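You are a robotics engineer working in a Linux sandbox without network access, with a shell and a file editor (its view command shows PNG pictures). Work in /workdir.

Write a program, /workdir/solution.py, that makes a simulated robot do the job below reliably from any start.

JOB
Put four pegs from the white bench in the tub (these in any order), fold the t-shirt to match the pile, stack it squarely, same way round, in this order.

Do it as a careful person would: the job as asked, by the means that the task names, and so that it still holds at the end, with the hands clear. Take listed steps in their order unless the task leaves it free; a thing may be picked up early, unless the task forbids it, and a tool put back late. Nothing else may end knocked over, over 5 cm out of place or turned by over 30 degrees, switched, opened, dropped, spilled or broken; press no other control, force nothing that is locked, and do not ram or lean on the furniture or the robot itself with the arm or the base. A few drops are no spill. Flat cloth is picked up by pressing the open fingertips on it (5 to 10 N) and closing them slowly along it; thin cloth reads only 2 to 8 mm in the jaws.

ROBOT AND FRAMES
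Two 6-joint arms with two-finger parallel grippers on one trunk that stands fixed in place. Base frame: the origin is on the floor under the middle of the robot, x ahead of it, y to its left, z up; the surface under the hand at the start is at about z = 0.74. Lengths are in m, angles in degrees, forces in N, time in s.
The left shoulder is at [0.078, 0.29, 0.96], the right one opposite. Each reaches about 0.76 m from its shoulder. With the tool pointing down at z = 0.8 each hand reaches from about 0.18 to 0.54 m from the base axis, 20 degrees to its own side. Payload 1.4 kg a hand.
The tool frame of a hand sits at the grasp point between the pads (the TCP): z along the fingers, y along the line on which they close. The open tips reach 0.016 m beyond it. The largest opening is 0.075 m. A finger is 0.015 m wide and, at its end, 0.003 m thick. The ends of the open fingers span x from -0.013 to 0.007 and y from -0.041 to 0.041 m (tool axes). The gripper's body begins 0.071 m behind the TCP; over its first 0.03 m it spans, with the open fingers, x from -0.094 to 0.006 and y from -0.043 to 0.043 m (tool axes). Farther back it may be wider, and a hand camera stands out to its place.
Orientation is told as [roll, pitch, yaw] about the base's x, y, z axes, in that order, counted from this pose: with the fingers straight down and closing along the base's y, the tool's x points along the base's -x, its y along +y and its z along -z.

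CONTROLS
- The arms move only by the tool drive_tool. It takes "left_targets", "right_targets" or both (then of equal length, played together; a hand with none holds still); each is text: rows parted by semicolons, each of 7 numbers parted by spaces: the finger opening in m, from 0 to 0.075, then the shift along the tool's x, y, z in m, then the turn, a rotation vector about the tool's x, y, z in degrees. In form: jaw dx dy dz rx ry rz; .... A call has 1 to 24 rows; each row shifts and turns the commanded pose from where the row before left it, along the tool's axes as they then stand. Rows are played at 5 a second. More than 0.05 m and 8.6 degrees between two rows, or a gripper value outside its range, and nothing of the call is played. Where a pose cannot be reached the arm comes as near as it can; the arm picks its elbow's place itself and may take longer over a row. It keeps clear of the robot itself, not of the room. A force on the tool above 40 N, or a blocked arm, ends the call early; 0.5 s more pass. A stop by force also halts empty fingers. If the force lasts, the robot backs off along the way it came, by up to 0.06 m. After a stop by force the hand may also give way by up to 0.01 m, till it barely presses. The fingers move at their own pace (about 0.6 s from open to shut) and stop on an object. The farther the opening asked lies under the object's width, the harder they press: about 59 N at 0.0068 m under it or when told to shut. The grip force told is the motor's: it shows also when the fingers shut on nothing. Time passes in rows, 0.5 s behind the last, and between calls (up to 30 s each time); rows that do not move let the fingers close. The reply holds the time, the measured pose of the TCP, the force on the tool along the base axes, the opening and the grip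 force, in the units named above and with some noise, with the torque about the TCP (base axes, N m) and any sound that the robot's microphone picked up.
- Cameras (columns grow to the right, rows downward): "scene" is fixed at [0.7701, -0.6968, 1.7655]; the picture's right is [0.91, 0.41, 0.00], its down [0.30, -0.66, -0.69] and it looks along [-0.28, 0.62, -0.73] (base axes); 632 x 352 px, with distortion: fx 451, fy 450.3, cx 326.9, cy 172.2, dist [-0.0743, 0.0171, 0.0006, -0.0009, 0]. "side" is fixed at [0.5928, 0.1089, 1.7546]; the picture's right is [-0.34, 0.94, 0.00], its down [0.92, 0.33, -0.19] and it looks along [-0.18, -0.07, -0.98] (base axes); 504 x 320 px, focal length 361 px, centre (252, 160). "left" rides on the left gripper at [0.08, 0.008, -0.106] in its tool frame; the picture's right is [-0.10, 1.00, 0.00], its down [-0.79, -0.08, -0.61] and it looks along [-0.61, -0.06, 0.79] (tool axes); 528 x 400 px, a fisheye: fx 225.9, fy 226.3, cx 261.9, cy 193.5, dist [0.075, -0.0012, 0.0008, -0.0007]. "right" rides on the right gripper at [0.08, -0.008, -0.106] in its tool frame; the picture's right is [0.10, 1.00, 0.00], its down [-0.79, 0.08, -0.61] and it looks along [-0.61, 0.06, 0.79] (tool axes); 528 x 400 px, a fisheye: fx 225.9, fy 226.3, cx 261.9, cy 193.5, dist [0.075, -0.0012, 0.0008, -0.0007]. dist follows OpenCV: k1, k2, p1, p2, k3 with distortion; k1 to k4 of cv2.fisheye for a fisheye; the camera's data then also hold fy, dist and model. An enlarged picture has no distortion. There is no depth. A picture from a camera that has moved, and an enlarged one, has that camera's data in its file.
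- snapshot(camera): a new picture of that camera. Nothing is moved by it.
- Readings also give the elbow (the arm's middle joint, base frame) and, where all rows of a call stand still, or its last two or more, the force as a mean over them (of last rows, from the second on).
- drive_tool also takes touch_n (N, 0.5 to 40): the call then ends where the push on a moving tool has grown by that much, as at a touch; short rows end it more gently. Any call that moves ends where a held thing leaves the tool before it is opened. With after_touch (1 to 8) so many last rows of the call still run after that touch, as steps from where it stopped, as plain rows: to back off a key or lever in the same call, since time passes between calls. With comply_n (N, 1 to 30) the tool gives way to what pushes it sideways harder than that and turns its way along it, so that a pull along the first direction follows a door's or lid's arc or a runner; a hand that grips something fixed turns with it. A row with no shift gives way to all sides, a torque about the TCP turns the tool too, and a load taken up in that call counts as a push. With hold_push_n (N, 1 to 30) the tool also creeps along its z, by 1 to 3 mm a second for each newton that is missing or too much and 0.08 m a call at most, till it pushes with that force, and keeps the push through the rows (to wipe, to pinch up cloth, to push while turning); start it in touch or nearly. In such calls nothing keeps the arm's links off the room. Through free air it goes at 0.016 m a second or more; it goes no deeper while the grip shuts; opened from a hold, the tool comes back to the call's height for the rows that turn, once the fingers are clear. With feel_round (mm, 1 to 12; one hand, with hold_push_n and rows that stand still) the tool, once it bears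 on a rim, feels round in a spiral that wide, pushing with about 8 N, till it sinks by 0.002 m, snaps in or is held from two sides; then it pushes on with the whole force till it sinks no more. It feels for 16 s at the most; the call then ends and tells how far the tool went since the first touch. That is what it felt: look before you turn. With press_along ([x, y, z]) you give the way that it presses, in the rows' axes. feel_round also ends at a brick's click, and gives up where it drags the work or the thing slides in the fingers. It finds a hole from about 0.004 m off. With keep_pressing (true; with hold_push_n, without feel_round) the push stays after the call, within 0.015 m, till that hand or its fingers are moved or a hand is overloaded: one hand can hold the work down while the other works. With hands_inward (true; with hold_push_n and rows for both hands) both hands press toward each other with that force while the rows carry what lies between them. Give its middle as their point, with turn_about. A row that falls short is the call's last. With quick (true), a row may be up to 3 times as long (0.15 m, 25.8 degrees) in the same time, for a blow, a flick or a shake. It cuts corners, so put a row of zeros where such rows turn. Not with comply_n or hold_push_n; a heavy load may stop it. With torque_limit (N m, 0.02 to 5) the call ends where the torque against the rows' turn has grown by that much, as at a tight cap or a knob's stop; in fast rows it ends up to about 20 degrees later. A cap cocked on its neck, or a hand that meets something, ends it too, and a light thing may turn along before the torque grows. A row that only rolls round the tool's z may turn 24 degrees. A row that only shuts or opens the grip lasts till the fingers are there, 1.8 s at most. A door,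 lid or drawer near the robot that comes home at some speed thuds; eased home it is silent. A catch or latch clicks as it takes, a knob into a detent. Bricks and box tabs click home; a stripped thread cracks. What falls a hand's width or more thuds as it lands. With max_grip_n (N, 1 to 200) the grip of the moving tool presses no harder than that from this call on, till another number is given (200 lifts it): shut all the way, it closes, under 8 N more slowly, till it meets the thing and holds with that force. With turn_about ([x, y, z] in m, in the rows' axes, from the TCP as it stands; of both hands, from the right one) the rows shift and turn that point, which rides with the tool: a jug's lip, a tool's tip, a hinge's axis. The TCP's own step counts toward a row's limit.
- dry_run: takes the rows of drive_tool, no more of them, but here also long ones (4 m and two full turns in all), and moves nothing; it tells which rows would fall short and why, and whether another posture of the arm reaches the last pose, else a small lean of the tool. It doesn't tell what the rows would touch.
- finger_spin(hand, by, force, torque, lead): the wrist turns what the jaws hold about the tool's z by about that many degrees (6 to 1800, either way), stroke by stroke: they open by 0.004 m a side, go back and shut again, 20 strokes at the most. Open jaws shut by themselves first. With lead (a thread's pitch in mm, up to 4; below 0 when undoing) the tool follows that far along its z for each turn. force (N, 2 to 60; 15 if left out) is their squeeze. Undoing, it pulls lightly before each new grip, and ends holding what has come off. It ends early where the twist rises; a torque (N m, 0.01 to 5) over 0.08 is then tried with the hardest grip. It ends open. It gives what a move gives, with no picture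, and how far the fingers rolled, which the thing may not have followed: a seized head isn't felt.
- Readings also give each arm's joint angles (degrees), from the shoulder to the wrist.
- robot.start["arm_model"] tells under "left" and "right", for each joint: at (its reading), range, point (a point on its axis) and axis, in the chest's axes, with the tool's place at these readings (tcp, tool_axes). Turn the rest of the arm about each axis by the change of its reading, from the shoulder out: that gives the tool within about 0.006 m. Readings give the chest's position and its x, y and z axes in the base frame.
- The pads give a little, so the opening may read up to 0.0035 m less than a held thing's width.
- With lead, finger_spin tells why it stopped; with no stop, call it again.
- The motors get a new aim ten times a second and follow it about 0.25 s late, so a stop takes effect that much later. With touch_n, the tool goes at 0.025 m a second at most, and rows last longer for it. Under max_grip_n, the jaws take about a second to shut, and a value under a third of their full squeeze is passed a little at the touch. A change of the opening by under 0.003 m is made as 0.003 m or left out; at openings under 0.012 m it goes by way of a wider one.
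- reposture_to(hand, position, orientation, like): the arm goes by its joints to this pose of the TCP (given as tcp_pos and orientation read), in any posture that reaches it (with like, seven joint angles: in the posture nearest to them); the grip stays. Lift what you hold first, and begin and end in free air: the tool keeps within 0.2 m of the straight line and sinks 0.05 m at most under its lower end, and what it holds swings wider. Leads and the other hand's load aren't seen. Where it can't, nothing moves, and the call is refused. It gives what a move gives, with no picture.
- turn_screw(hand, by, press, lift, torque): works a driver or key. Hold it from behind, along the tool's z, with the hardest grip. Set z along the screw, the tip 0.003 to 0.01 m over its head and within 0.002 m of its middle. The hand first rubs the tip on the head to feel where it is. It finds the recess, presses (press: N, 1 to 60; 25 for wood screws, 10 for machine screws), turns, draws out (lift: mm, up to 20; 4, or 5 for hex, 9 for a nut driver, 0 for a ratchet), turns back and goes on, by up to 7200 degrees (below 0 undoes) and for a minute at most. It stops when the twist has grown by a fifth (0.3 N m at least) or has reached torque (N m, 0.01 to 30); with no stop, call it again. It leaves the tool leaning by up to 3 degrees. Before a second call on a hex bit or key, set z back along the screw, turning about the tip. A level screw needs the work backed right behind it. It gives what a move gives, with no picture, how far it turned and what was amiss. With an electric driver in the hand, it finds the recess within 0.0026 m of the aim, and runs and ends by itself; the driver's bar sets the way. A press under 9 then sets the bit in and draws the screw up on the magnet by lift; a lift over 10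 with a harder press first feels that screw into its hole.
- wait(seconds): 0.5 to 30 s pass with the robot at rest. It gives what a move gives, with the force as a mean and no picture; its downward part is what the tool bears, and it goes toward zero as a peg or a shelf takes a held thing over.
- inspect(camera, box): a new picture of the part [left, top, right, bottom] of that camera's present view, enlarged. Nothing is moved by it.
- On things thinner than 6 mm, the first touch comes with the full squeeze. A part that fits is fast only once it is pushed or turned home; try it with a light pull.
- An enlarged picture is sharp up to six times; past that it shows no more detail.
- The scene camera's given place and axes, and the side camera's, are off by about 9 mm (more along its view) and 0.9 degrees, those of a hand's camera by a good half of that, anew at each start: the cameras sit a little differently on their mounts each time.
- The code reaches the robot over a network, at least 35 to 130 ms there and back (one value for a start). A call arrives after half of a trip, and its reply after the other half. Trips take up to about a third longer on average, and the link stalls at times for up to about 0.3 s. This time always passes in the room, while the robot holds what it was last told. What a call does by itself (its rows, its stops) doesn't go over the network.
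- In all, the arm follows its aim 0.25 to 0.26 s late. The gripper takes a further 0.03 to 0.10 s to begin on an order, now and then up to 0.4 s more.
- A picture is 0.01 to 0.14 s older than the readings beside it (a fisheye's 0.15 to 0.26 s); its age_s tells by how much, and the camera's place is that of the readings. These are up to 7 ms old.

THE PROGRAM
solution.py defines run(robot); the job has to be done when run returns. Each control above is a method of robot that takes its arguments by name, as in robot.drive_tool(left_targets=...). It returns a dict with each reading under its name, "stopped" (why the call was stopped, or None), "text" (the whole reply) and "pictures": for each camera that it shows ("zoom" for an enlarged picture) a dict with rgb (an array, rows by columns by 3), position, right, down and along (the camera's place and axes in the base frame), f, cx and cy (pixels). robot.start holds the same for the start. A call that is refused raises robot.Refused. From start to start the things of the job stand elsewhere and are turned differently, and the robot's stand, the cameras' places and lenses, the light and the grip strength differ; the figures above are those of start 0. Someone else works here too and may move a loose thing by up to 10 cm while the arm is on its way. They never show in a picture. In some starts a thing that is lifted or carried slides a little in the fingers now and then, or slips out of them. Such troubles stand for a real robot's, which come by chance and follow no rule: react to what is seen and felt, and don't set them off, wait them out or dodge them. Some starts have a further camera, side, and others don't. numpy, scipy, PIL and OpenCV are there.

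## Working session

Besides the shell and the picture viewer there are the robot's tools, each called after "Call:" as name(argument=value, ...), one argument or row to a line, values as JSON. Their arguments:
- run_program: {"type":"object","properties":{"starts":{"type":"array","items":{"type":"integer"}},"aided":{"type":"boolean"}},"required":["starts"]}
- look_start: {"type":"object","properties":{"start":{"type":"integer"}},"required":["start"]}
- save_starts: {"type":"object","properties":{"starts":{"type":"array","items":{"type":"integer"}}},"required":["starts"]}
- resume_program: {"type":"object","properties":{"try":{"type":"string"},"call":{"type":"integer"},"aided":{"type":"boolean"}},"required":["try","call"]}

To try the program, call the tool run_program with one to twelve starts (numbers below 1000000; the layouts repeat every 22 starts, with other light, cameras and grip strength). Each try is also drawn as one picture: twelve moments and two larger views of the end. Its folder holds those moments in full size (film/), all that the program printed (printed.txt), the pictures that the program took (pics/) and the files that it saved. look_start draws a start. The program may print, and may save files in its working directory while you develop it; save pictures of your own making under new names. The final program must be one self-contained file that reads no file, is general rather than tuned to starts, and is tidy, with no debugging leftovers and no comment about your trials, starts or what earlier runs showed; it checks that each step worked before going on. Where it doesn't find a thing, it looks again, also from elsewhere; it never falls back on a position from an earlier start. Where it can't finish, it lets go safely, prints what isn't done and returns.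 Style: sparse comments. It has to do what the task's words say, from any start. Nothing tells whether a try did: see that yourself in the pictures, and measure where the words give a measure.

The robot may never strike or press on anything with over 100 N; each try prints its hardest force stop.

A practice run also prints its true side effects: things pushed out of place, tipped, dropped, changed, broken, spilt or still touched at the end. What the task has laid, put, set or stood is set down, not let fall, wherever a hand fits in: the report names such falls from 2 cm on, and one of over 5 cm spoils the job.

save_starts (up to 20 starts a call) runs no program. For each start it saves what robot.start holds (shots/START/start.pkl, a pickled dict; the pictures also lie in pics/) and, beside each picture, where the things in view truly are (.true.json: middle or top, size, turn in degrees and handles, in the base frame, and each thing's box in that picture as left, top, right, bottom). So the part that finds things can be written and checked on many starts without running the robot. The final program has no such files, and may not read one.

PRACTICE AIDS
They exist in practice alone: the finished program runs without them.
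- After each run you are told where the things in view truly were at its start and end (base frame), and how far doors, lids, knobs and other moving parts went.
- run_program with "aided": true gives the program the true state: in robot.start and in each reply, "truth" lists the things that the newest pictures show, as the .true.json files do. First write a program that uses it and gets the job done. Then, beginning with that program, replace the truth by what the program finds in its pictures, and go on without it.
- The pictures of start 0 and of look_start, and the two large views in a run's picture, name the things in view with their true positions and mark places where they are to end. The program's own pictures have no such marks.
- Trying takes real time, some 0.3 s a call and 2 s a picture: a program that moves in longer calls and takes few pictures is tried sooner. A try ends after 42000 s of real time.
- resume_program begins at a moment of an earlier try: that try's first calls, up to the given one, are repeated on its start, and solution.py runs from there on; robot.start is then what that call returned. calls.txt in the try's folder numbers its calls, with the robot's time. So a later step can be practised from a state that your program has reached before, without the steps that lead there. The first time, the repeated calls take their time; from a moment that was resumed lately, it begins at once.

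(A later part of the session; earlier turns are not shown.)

```bash
cd /workdir && ls && wc -l src/*.py exp/*.py sim/*.py && cat build.sh
```

```text
__pycache__
build.sh
dev.py
exp
fake.py
faketest.py
mkwhich.py
mont.py
old
pics
runs
shots
sim
solution.py
src
start0
tmp
v
   170 src/a_kin.py
    58 src/b_cam.py
   287 src/c_body.py
   296 src/d_see.py
   147 src/e_bench.py
   162 src/f_pegs.py
    23 exp/cal.py
    23 exp/cal2.py
    33 exp/devlib.py
    26 exp/e1.py
    50 exp/e2.py
    26 exp/e3.py
   143 exp/e4.py
    50 exp/e5.py
    19 exp/e6.py
    16 exp/e7.py
    30 exp/pnp.py
     4 exp/which.py
   172 sim/bot.py
   216 sim/cloth.py
    15 sim/go.py
   149 sim/jit.py
    15 sim/t1.py
    24 sim/t2.py
    20 sim/t3.py
    16 sim/t4.py
    29 sim/t5.py
    25 sim/t6.py
    29 sim/world.py
  2273 total
#!/bin/bash
# usage: build.sh main.py
cd /workdir; : > solution.py
for f in src/[a-y]_*.py "$@"; do cat $f >> solution.py; printf '\n\n' >> solution.py; done
python3 -m py_compile solution.py; date
```

```bash
cd /workdir && cat src/a_kin.py src/b_cam.py src/c_body.py
```

```text
import contextlib
import itertools
from collections import namedtuple

import cv2
import numpy as np
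from scipy import ndimage, optimize
from scipy.spatial import cKDTree
from scipy.spatial.transform import Rotation

HANDS = ("left", "right")
SIGN = {"left": 1.0, "right": -1.0}
OTHER = {"left": "right", "right": "left"}
UP = np.array([0.0, 0.0, 1.0])
DOWNWARD = np.diag([-1.0, 1.0, -1.0])
BENCH = 0.74
OPEN = 0.075
TIP = 0.016
JOINTS = [0, 1, 3, 4, 5, 6]
STRAIGHT = 12.0
HAND_BALLS = np.array([[-0.044, 0, -0.166, 0.04], [-0.044, 0, -0.105, 0.05],
                       [0.035, 0, -0.118, 0.012], [0.087, 0, -0.116, 0.018]])
FINGER_BALLS = np.array([[-0.072, 0.018, -0.068, 0.025], [-0.018, 0.018, -0.062, 0.025],
                         [-0.012, 0.01, -0.028, 0.016], [-0.003, 0.002, 0.003, 0.011]])


class Failure(Exception):
    """A step could not be done."""


# ---------------------------------------------------------------- geometry

def unit(v):
    v = np.asarray(v, float)
    return v / (np.linalg.norm(v, axis=-1, keepdims=True) + 1e-12)


def norm(v):
    return np.linalg.norm(v, axis=-1)


def wrap(angle, period=360.0):
    return (angle + period / 2) % period - period / 2


def heading(v):
    v = np.asarray(v, float)
    return np.degrees(np.arctan2(v[..., 1], v[..., 0]))


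def way(angle):
    return np.stack([np.cos(np.radians(angle)), np.sin(np.radians(angle))], -1)


def at(xy, z):
    xy = np.asarray(xy, float)
    return np.stack(np.broadcast_arrays(xy[..., 0], xy[..., 1], z), -1)


def turn(vector):
    vector = np.array(vector, float)
    return Rotation.from_rotvec(vector.reshape(-1, 3), degrees=True).as_matrix().reshape(vector.shape + (3,))


def turn_of(matrix):
    return Rotation.from_matrix(matrix).as_rotvec(degrees=True)


def apply(matrix, vector):
    return (matrix @ vector[..., None])[..., 0]


def facing(yaw, lean=0.0, toward=None):
    """Tool axes: fingers down, turned by yaw, then with the tips leant toward a heading."""
    yaw, lean, toward = np.broadcast_arrays(yaw, lean, yaw if toward is None else toward)
    return turn(at(way(toward - 90), 0) * lean[..., None]) @ turn(UP * yaw[..., None]) @ DOWNWARD


class Frame:
    """A place and a heading on the bench; its own axes run ahead and to the left."""

    def __init__(self, origin, yaw):
        self.origin, self.yaw = np.array(origin[:2], float), float(wrap(yaw))
        self.axes = way([self.yaw, self.yaw + 90])

    def world(self, points):
        return np.asarray(points, float) @ self.axes + self.origin

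    def local(self, points):
        return (np.asarray(points, float)[..., :2] - self.origin) @ self.axes.T


class Arm:
    """Kinematics of one arm, from the robot's arm model; all of it works on stacks of poses."""

    def __init__(self, hand, model, chest):
        self.hand = hand
        self.q0 = np.array(model["at"], float)[JOINTS]
        self.range = np.array(model["range"], float)[JOINTS]
        self.point = np.array(model["point"], float)[JOINTS] + chest
        self.axis = unit(np.array(model["axis"], float)[JOINTS])
        self.tcp0 = np.array(model["tcp"], float) + chest
        self.axes0 = Rotation.from_matrix(np.array(model["tool_axes"], float).T).as_matrix()
        p, a = self.point, self.axis
        along = np.linalg.lstsq(np.c_[a[4], -a[5]], p[5] - p[4], rcond=None)[0][0]
        wrist = p[4] = p[4] + along * a[4]
        self.base = p[0][:2]
        self.offset = self.axes0.T @ (self.tcp0 - wrist)
        self.shoulder = np.array([norm(p[1][:2] - self.base), p[1][2]])
        self.links = [norm(p[2] - p[1]), norm(p[3] - p[2]), norm(wrist - p[3])]
        across = np.cross(UP, at(unit(wrist[:2] - self.base), 0))
        self.sense = np.sign([a[0][2], 1, 1, 1, a[4] @ np.cross(wrist - p[3], across), a[5] @ self.axes0[:, 2]])
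        upper, fore, _ = self.links
        self.longest = np.sqrt(upper ** 2 + fore ** 2 + 2 * upper * fore * np.cos(np.radians(STRAIGHT)))
        self.zero = self.bias = np.zeros(6)
        self.zero = self.q0 - self.solve(self.tcp0, self.axes0)[0]
        knee = p[2] + 0.06 * np.cross(unit(p[3] - p[2]), across)
        self.flesh = {1: np.c_[np.linspace(p[1], p[2], 5)[1:], [0.045, 0.045, 0.045, 0.055]],
                      2: np.c_[np.linspace(knee, p[3], 6), [0.048, 0.042, 0.04, 0.04, 0.045, 0.048]],
                      3: np.c_[[wrist + 0.068 * a[4] * self.sense[4]], [0.044]]}

    def chain(self, q):
        """The rotation and shift that each joint's link has made since the start."""
        rot, shift = np.eye(3), np.zeros(3)
        steps = turn(self.axis * (np.asarray(q) + self.bias - self.q0)[..., None])
        for point, step in zip(self.point, np.moveaxis(steps, -3, 0)):
            rot, shift = rot @ step, apply(rot, point - step @ point) + shift
            yield rot, shift

    def forward(self, q):
        rot, shift = list(self.chain(q))[-1]
        return rot @ self.tcp0 + shift, rot @ self.axes0

    def balls(self, q, jaw=OPEN):
        """Balls (x, y, z, radius) that cover the arm; the last four are the fingers' ends."""
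        links = list(self.chain(q))
        finger = FINGER_BALLS + [0, jaw / 2, 0, 0]
        hand = np.vstack([HAND_BALLS, np.stack([finger, finger * [1, -1, 1, 1]], 1).reshape(-1, 4)])
        parts = {**self.flesh, 5: np.c_[self.tcp0 + hand[:, :3] @ self.axes0.T, hand[:, 3]]}
        centres = np.concatenate([part[:, :3] @ np.swapaxes(links[i][0], -1, -2) + links[i][1][..., None, :]
                                  for i, part in parts.items()], -2)
        radii = np.concatenate([part[:, 3:] for part in parts.values()])
        return np.concatenate([centres, radii + 0 * centres[..., :1]], -1)

    def solve(self, pos, axes):
        """Joint readings for a pose, and the room (degrees) that each joint has left."""
        wrist = pos - axes @ self.offset
        flat = wrist[..., :2] - self.base
        radius = norm(flat) + 1e-9
        c, s = flat[..., 0] / radius, flat[..., 1] / radius
        x, z = ((c * v[..., 0] + s * v[..., 1], c * v[..., 1] - s * v[..., 0], v[..., 2])
                for v in (axes[..., 0], axes[..., 2]))
        pitch, side = np.arctan2(z[0], -z[2]), np.arcsin(np.clip(z[1], -1, 1))
        cp, sp = np.sin(pitch), np.cos(pitch)
        roll = np.arctan2(x[0] * z[1] * cp + x[1] * (z[2] * sp - z[0] * cp) - x[2] * z[1] * sp,
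                          x[0] * sp + x[2] * cp)
        upper, fore, last = self.links
        r, h = radius - last * cp - self.shoulder[0], wrist[..., 2] + last * sp - self.shoulder[1]
        cos_bend = (r * r + h * h - upper ** 2 - fore ** 2) / (2 * upper * fore)
        bend = np.arccos(np.clip(cos_bend, -1, 1))
        first = -np.arctan2(h, r) - np.arctan2(fore * np.sin(bend), upper + fore * np.cos(bend))
        raw = np.degrees(np.stack([np.arctan2(s, c), first, bend, np.pi / 2 - pitch - first - bend, side, roll], -1))
        middle = self.range.mean(1)
        q = middle + wrap(self.zero + self.sense * raw - self.bias - middle)
        room = np.minimum(q - self.range[:, 0], self.range[:, 1] - q)
        room[..., 2] = np.minimum(500 * (self.longest - np.hypot(r, h)), self.range[2, 1] - q[..., 2])
        return q, room

    def bearing(self, xy):
        return heading(np.asarray(xy)[..., :2] - self.base)
# ---------------------------------------------------------------- cameras

class View:
    """One picture with its lens and its (correctable) pose."""

    def __init__(self, picture, name):
        self.name = name
        self.rgb = np.ascontiguousarray(picture["rgb"], np.uint8)
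        self.pos = np.array(picture["position"], float)
        axes = np.array([picture["right"], picture["down"], picture["along"]], float).T
        self.axes = Rotation.from_matrix(axes).as_matrix()
        self.focal = np.array([picture["f"], picture.get("fy", picture["f"])], float)
        self.centre = np.array([picture["cx"], picture["cy"]], float) - 0.5
        self.model = picture.get("model")
        self.dist = np.array(picture.get("dist", np.zeros(5)), float)
        self.size = np.array(self.rgb.shape[1::-1])

    def _bend(self, xy):
        k, r2 = self.dist, (xy ** 2).sum(-1, keepdims=True)
        x, y = xy[..., :1], xy[..., 1:]
        shear = np.concatenate([2 * k[2] * x * y + k[3] * (r2 + 2 * x * x),
                                k[2] * (r2 + 2 * y * y) + 2 * k[3] * x * y], -1)
        return xy * (1 + r2 * (k[0] + r2 * (k[1] + r2 * k[4]))) + shear

    def _spread(self, angle):
        k, a2 = self.dist, angle ** 2
        return angle * (1 + a2 * (k[0] + a2 * (k[1] + a2 * (k[2] + a2 * k[3]))))

    def project(self, points):
        c = (np.asarray(points, float) - self.pos) @ self.axes
        if self.model == "fisheye":
            r = norm(c[..., :2])[..., None] + 1e-12
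            angle = np.arctan2(r, c[..., 2:])
            xy, seen = c[..., :2] / r * self._spread(angle), angle < 1.05
        else:
            xy = c[..., :2] / np.maximum(c[..., 2:], 1e-6)
            seen = norm(xy)[..., None] < 1.6
            xy = self._bend(np.clip(xy, -2, 2))
        return np.where(seen, xy * self.focal + self.centre, -1e4)

    def local_rays(self, pixels):
        goal = (np.asarray(pixels, float) - self.centre) / self.focal
        if self.model == "fisheye":
            r = norm(goal)[..., None] + 1e-12
            table = np.linspace(0, 1.5, 300)
            angle = np.interp(r, self._spread(table), table)
            return np.concatenate([goal / r * np.sin(angle), np.cos(angle)], -1)
        xy = goal.copy()
        for _ in range(10):
            xy += goal - self._bend(xy)
        return unit(np.concatenate([xy, np.ones_like(xy[..., :1])], -1))

    def ground(self, pixels, z=BENCH):
        rays = self.local_rays(pixels) @ self.axes.T
        return (self.pos + rays * ((z - self.pos[2]) / np.minimum(rays[..., 2], -1e-3))[..., None])[..., :2]

    def inside(self, pixels, border=0):
        return ((pixels >= border) & (pixels <= self.size - 1 - border)).all(-1)
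# ---------------------------------------------------------------- motion

# How firmly a hand's yaw, lean and sideways tilt are held to the wish, per degree.
LOOSE = (0.004, 0.008, 0.008)
LEVEL = (0.03, 0.02, 0.6)
SQUARE = (0.15, 0.02, 0.6)
SUPPLE = (0.04, 0.025, 0.025)
STIFF = (0.2, 0.1, 0.1)
RIGID = (0.6, 0.6, 0.6)
PARK = np.array([40.0, -25, 54, 80, 84, 98])

# A place for the fingertips, with the yaw wished there and the tie to the station before.
Station = namedtuple("Station", "tip yaw firm tie", defaults=(LOOSE, SUPPLE))
Plan = namedtuple("Plan", "cost poses")


def tool_axes(angles):
    yaw, lean, tilt = np.moveaxis(np.asarray(angles, float), -1, 0)
    return turn(UP * yaw[..., None]) @ turn(np.stack([tilt, -lean, 0 * yaw], -1)) @ DOWNWARD


def tip_of(pose):
    return pose[0] + TIP * pose[1][:, 2]


def yaw_of(pose):
    return heading(pose[1][:, 1]) - 90


def apart(a, b):
    """For each ball of a, its gap to the nearest ball of b."""
    p, q = a[..., :3], np.swapaxes(b[..., :3], -1, -2)
    squares = (p * p).sum(-1)[..., None] + (q * q).sum(-2)[..., None, :] - 2 * p @ q
    return (np.sqrt(np.maximum(squares, 0)) - b[..., None, :, 3]).min(-1) - a[..., 3]


class Room:
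    """What the arms have to keep clear of: the bench, the wall on the left, and upright boxes."""

    def __init__(self):
        self.wall = 0.47
        self.boxes = {"trunk": (Frame((0, 0), 0), (0.125, 0.38), 0.843, 0.897),
                      "post": (Frame((0, 0), 0), (0.04, 0.04), 0.9, 2.0)}

    def clearance(self, balls):
        x, y, z, radius = np.moveaxis(balls, -1, 0)
        gap = np.minimum(z - BENCH, self.wall - y)
        for frame, half, low, high in self.boxes.values():
            (c, s), dx, dy = frame.axes[0], x - frame.origin[0], y - frame.origin[1]
            off = np.array([abs(c * dx + s * dy) - half[0], abs(c * dy - s * dx) - half[1],
                            np.maximum(low - z, z - high)])
            gap = np.minimum(gap, np.sqrt((np.maximum(off, 0) ** 2).sum(0)) + np.minimum(off.max(0), 0))
        return gap - radius


class Body:
    """The two arms: where they truly are, and how they can get to other places."""

    def __init__(self, robot):
        self.robot = robot
        self.now = robot.start
        self.room = Room()
        chest = np.array(self.now["chest position"], float)
        self.arm, self.model = ({h: Arm(h, self.now["arm_model"][h], chest) for h in HANDS} for _ in range(2))
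        self.order = {h: self.reading(h) for h in HANDS}
        self.jaw = {h: OPEN for h in HANDS}
        self.unsure = set()

    def reading(self, hand):
        angles = self.now[hand + "_orientation"]
        return (np.array(self.now[hand + "_tcp_pos"], float),
                Rotation.from_euler("xyz", angles, degrees=True).as_matrix() @ DOWNWARD)

    def joints(self, hand):
        return self.model[hand].solve(*self.reading(hand))[0]

    def aim(self, hand):
        return self.model[hand].solve(*self.order[hand])[0]

    def pose(self, hand):
        return self.arm[hand].forward(self.joints(hand))

    def tip(self, hand):
        return tip_of(self.pose(hand))

    def width(self, hand):
        return self.now[hand + "_gripper_width"]

    def force(self, hand):
        return np.array(self.now[hand + "_contact_force"], float)

    def gaps(self, joints, jaws):
        """For each arm named, the room that its balls leave to the other arm and to the things around."""
        balls = {h: self.arm[h].balls(joints[h] if h in joints else PARK, jaws[h]) for h in HANDS}
        return {h: (apart(balls[h], balls[OTHER[h]]), self.room.clearance(balls[h])) for h in joints}

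    def slack(self, hands, tips, angles, jaw):
        """How far these poses are from every limit; one unit is a degree or 2 mm."""
        axes = tool_axes(angles)
        solved = {h: self.arm[h].solve(tips[:, i] - TIP * axes[..., i, :, 2], axes[..., i, :, :])
                  for i, h in enumerate(hands)}
        parts = [room - 3 for _, room in solved.values()]
        for other, around in self.gaps({h: q for h, (q, _) in solved.items()}, dict.fromkeys(HANDS, jaw)).values():
            parts += [(other[..., :-4] - 0.016) * 500, (around[..., :-4] - 0.007) * 500]
        return np.concatenate(parts, -1)

    def first_guesses(self, hand, stations):
        """Wished and trial angles of one hand, for each way round that it may be turned."""
        arm, tips = self.arm[hand], np.array([s.tip for s in stations])
        out, leans = arm.bearing(tips), np.arange(5.0, 110, 5)[:, None]
        for flip in (0, 180):
            yaw = np.array([s.yaw for s in stations], float)
            off = wrap((yaw - out).mean() + flip)
            yaw += off - (yaw - out).mean()
            if abs(off) < 125:
                start = out + np.clip(yaw - out, -100, 100)
                trial = np.dstack([start + 0 * leans, leans[..., None] * way(out - start)])
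                axes = tool_axes(trial)
                room = arm.solve(tips - TIP * axes[..., 2], axes)[1].min(-1)
                yield np.c_[yaw, 0 * yaw, 0 * yaw], trial[np.minimum(room, 3).argmax(0), np.arange(len(yaw))]

    def plan(self, paths, jaw=0.05):
        """Poses through the stations of each hand, the other being parked; None if there are none."""
        hands = list(paths)
        tips, firm, tie = (np.stack([[s[k] for s in paths[h]] for h in hands], 1).astype(float) for k in (0, 2, 3))
        if max(norm(tips[:, i, :2] - self.arm[h].base).max() for i, h in enumerate(hands)) > 0.76:
            return None
        guesses = list(itertools.product(*(self.first_guesses(h, paths[h]) for h in hands)))
        count, size = len(tips), 3 * len(hands)
        wish, x = np.array(guesses).transpose(2, 0, 3, 1, 4).reshape(2, -1, count * size)
        steps = tie.reshape(-1, 1)[size:] * (np.eye(count * size)[size:] - np.eye(count * size)[:-size])
        spring = np.diag(firm.ravel() ** 2) + steps.T @ steps
        nudges = np.vstack([np.zeros(size), 0.1 * np.eye(size)]).reshape(-1, 1, 1, len(hands), 3)
        best, lowest = None, np.full(len(x), np.inf)
        for stride in np.geomspace(22, 1.5, 20):
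            slack = self.slack(hands, tips, x.reshape(-1, count, len(hands), 3) + nudges, jaw)
            strain = 0.6 * np.log1p(np.exp(np.clip(2 - slack, -12, 12))) + 0.6 * np.maximum(-10 - slack, 0)
            pull = (x - wish) @ spring
            cost = (pull * (x - wish)).sum(1) + (strain[0] ** 2).sum((1, 2))
            for k in np.flatnonzero(slack[0].min((1, 2)) > -0.5):
                if best is None or cost[k] < best[0]:
                    best = cost[k], x[k].copy()
            slope = (strain[1:] - strain[0]).transpose(1, 2, 0, 3) / 0.1
            matrix = np.tile(spring + 2e-4 * np.eye(count * size), (len(x), 1, 1))
            for k in range(count):
                part = slice(k * size, (k + 1) * size)
                matrix[:, part, part] += slope[:, k] @ np.swapaxes(slope[:, k], 1, 2)
            step = np.linalg.solve(matrix, (pull + apply(slope, strain[0]).reshape(len(x), -1))[..., None])[..., 0]
            x = x - step * np.minimum(1, stride / (abs(step).max(1, keepdims=True) + 1e-9))
            lowest = np.minimum(lowest, cost)
            going = (abs(step).max(1) > 0.7) & ((stride > 10) | (lowest < 3 * (best[0] if best else 100) + 5))
            x, wish, lowest = x[going], wish[going], lowest[going]
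            if not len(x):
                break
        if best is None:
            return None
        axes = tool_axes(best[1].reshape(count, -1, 3))
        return Plan(best[0], {h: list(zip(tips[:, i] - TIP * axes[:, i, :, 2], axes[:, i]))
                              for i, h in enumerate(hands)})

    def drive(self, rows, **options):
        """One call with rows of (position, axes, jaw) for each hand; tells whether all of them ran."""
        for hand, path in rows.items():
            pos, axes, jaws = (np.array(column) for column in zip(*path))
            text = []
            for *order, jaw in zip(*self.model[hand].forward(self.arm[hand].solve(pos, axes)[0]), jaws):
                last_pos, last_axes = self.order[hand]
                shift, spin = last_axes.T @ (order[0] - last_pos), turn_of(last_axes.T @ order[1])
                if norm(shift) > 0.0499 or norm(spin) > 8.55:
                    options["quick"] = True
                self.order[hand], self.jaw[hand] = order, jaw
                text.append(" ".join("%.5f" % v for v in (jaw, *shift, *spin)))
            options[hand + "_targets"] = "; ".join(text)
        self.now = self.robot.drive_tool(**options)
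        if self.now["stopped"]:
            self.order.update({h: self.reading(h) for h in rows})
        elif "out of reach" in self.now["text"]:
            self.unsure |= set(rows)
            return all(norm(self.order[h][0] - self.reading(h)[0]) < 0.03 for h in rows)
        return not self.now["stopped"]

    def park(self):
        """Takes both hands up and back, where they hide nothing and see the whole bench."""
        Move(self).swing(dict.fromkeys(HANDS, PARK), {h: 0.03 for h in HANDS if self.jaw[h]}).pause(2).play()
        while self.unsure:
            hand = self.unsure.pop()
            pos, axes = self.order[hand]
            angles = Rotation.from_matrix(axes @ DOWNWARD).as_euler("xyz", degrees=True)
            self.now = self.robot.reposture_to(hand=hand, position=pos.tolist(), orientation=angles.tolist())


class Move:
    """Collects the rows of a movement of one hand or both, and plays them."""

    def __init__(self, body):
        self.body = body
        self.rows = {h: [(*body.arm[h].forward(body.aim(h)), body.jaw[h])] for h in HANDS}
        self.moving = set()

    def last(self, hand):
        return self.rows[hand][-1]

    def add(self, rows):
        self.moving |= set(rows)
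        count = max(map(len, rows.values()), default=0)
        for hand in HANDS:
            self.rows[hand] += rows.get(hand, [self.last(hand)] * count)
        return self

    def follow(self, paths, speed=0.25, jaw=None):
        """Straight lines through the poses of each hand, kept in step between the hands."""
        pos, axes = ({h: np.array([p[k] for p in [self.last(h), *path]]) for h, path in paths.items()} for k in (0, 1))
        spins = {h: turn_of(np.swapaxes(a[:-1], 1, 2) @ a[1:]) for h, a in axes.items()}
        effort = np.max([np.maximum(norm(np.diff(pos[h], axis=0)) * 5 / speed, norm(spins[h]) / min(8 + 40 * speed, 24))
                         for h in paths], 0)
        done = np.r_[0, np.cumsum(effort + 1e-9)]
        marks = np.interp(np.linspace(0, done[-1], max(int(done[-1] + 0.97), 1) + 1)[1:], done, np.arange(len(done)))
        legs = np.minimum(marks.astype(int), len(effort) - 1)
        return self.add({h: [(pos[h][k] + share * (pos[h][k + 1] - pos[h][k]), axes[h][k] @ turn(share * spins[h][k]),
                              self.last(h)[2] if jaw is None else jaw) for k, share in zip(legs, marks - legs)]
                         for h in paths})

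    def take(self, plan, first, last=None, speed=0.25, jaw=None):
        """Follows a plan from one of its stations to another."""
        last = first if last is None else last
        return self.follow({h: p[first:last + 1 or None] for h, p in plan.poses.items()}, speed, jaw)

    def grip(self, hands, jaw, rows=1):
        """Works the fingers over so many rows; the slight jiggle keeps these rows short."""
        shares = np.linspace(0, 1, rows + 1)[1:]
        return self.add({h: [(pos + UP * 2e-4 * (k % 2 - 0.5), axes, was + (jaw - was) * share)
                             for k, share in enumerate(shares)] for h in hands for pos, axes, was in [self.last(h)]})

    def pause(self, rows):
        return self.add({h: [self.last(h)] * rows for h in self.moving})

    def swing(self, goals, jaws=()):
        """Takes the hands by their joints to these joint angles, bending round what is in the way."""
        body, share = self.body, np.linspace(0, 1, 15)[:, None]
        first = {h: body.arm[h].solve(*self.last(h)[:2])[0] for h in HANDS}
        jaws = {h: jaws[h] if h in jaws else self.last(h)[2] for h in HANDS}
        goals = {h: q for h, q in goals.items() if abs(q - first[h]).max() > 0.3 or jaws[h] != self.last(h)[2]}
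        if not goals:
            return self
        dice, best = np.random.default_rng(0), (-np.inf, None)
        for sizes in ([0], np.linspace(4, 20, 24), np.linspace(15, 45, 48)):
            ways = dict(first)
            for h, goal in goals.items():
                bulge = dice.normal([-0.2, -0.5, 0, -0.2, 0, 0], [0.6, 0.4, 0.6, 0.6, 0.4, 0.4], (len(sizes), 1, 6))
                ways[h] = first[h] + (goal - first[h]) * share
                ways[h] = ways[h] + bulge * np.reshape(sizes, (-1, 1, 1)) * np.sin(np.pi * share)
                ways[h] = np.clip(ways[h], body.arm[h].range[:, 0] + [1, 1, 8, 1, 1, 1], body.arm[h].range[:, 1] - 1)
            gaps = body.gaps(ways, jaws)
            gaps = np.concatenate([gap for h in goals for gap in gaps[h]], -1)
            need = np.minimum(np.minimum(gaps[:, :1] + 0.1 * share, gaps[:, -1:] + 0.1 * (1 - share)), 0.03)
            spare = np.minimum((gaps - need).min((1, 2)) + 0.012, 0)
            if spare.max() > best[0]:
                best = spare.max(), {h: ways[h][spare.argmax()] for h in goals}
            if best[0] >= 0:
                break
        if best[0] < -0.02:
            raise Failure("there is no clear way for the arm")
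        effort = 1e-9
        for h, q in best[1].items():
            pos, axes = body.arm[h].forward(q)
            spins = turn_of(np.swapaxes(axes[:-1], 1, 2) @ axes[1:])
            effort = np.maximum(effort, np.max([norm(np.diff(pos, axis=0)) / 0.12, norm(spins) / 22,
                                                abs(np.diff(q, axis=0)).max(1) / 20], 0))
        done = np.r_[0, np.cumsum(effort)]
        pace = np.r_[0.6, np.ones(max(int(np.ceil(done[-1] - 1.5)), 0)), 0.65, 0.25]
        marks = np.cumsum(pace) * done[-1] / pace.sum()
        return self.add({h: [(*pose, jaws[h]) for pose in zip(*body.arm[h].forward(
            np.array([np.interp(marks, done, column) for column in q.T]).T))] for h, q in best[1].items()})

    def begin(self, plan, jaw=None, station=0):
        """Swings to a station of a plan, and parks the hand that has no part in it."""
        return self.swing({h: self.body.arm[h].solve(*plan.poses[h][station])[0] if h in plan.poses else PARK
                           for h in HANDS}, {h: jaw for h in plan.poses if jaw is not None})

    def attempt(self, **options):
        count = len(self.rows["left"]) - 1
        return not count or all(self.body.drive({h: [self.rows[h][k] for k in part] for h in self.moving}, **options)
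                                for part in np.array_split(np.arange(1, count + 1), -(-count // 24)))

    def play(self, **options):
        if not self.attempt(**options):
            raise Failure("a movement was stopped (%s)" % (self.body.now["stopped"] or "out of reach"))
```

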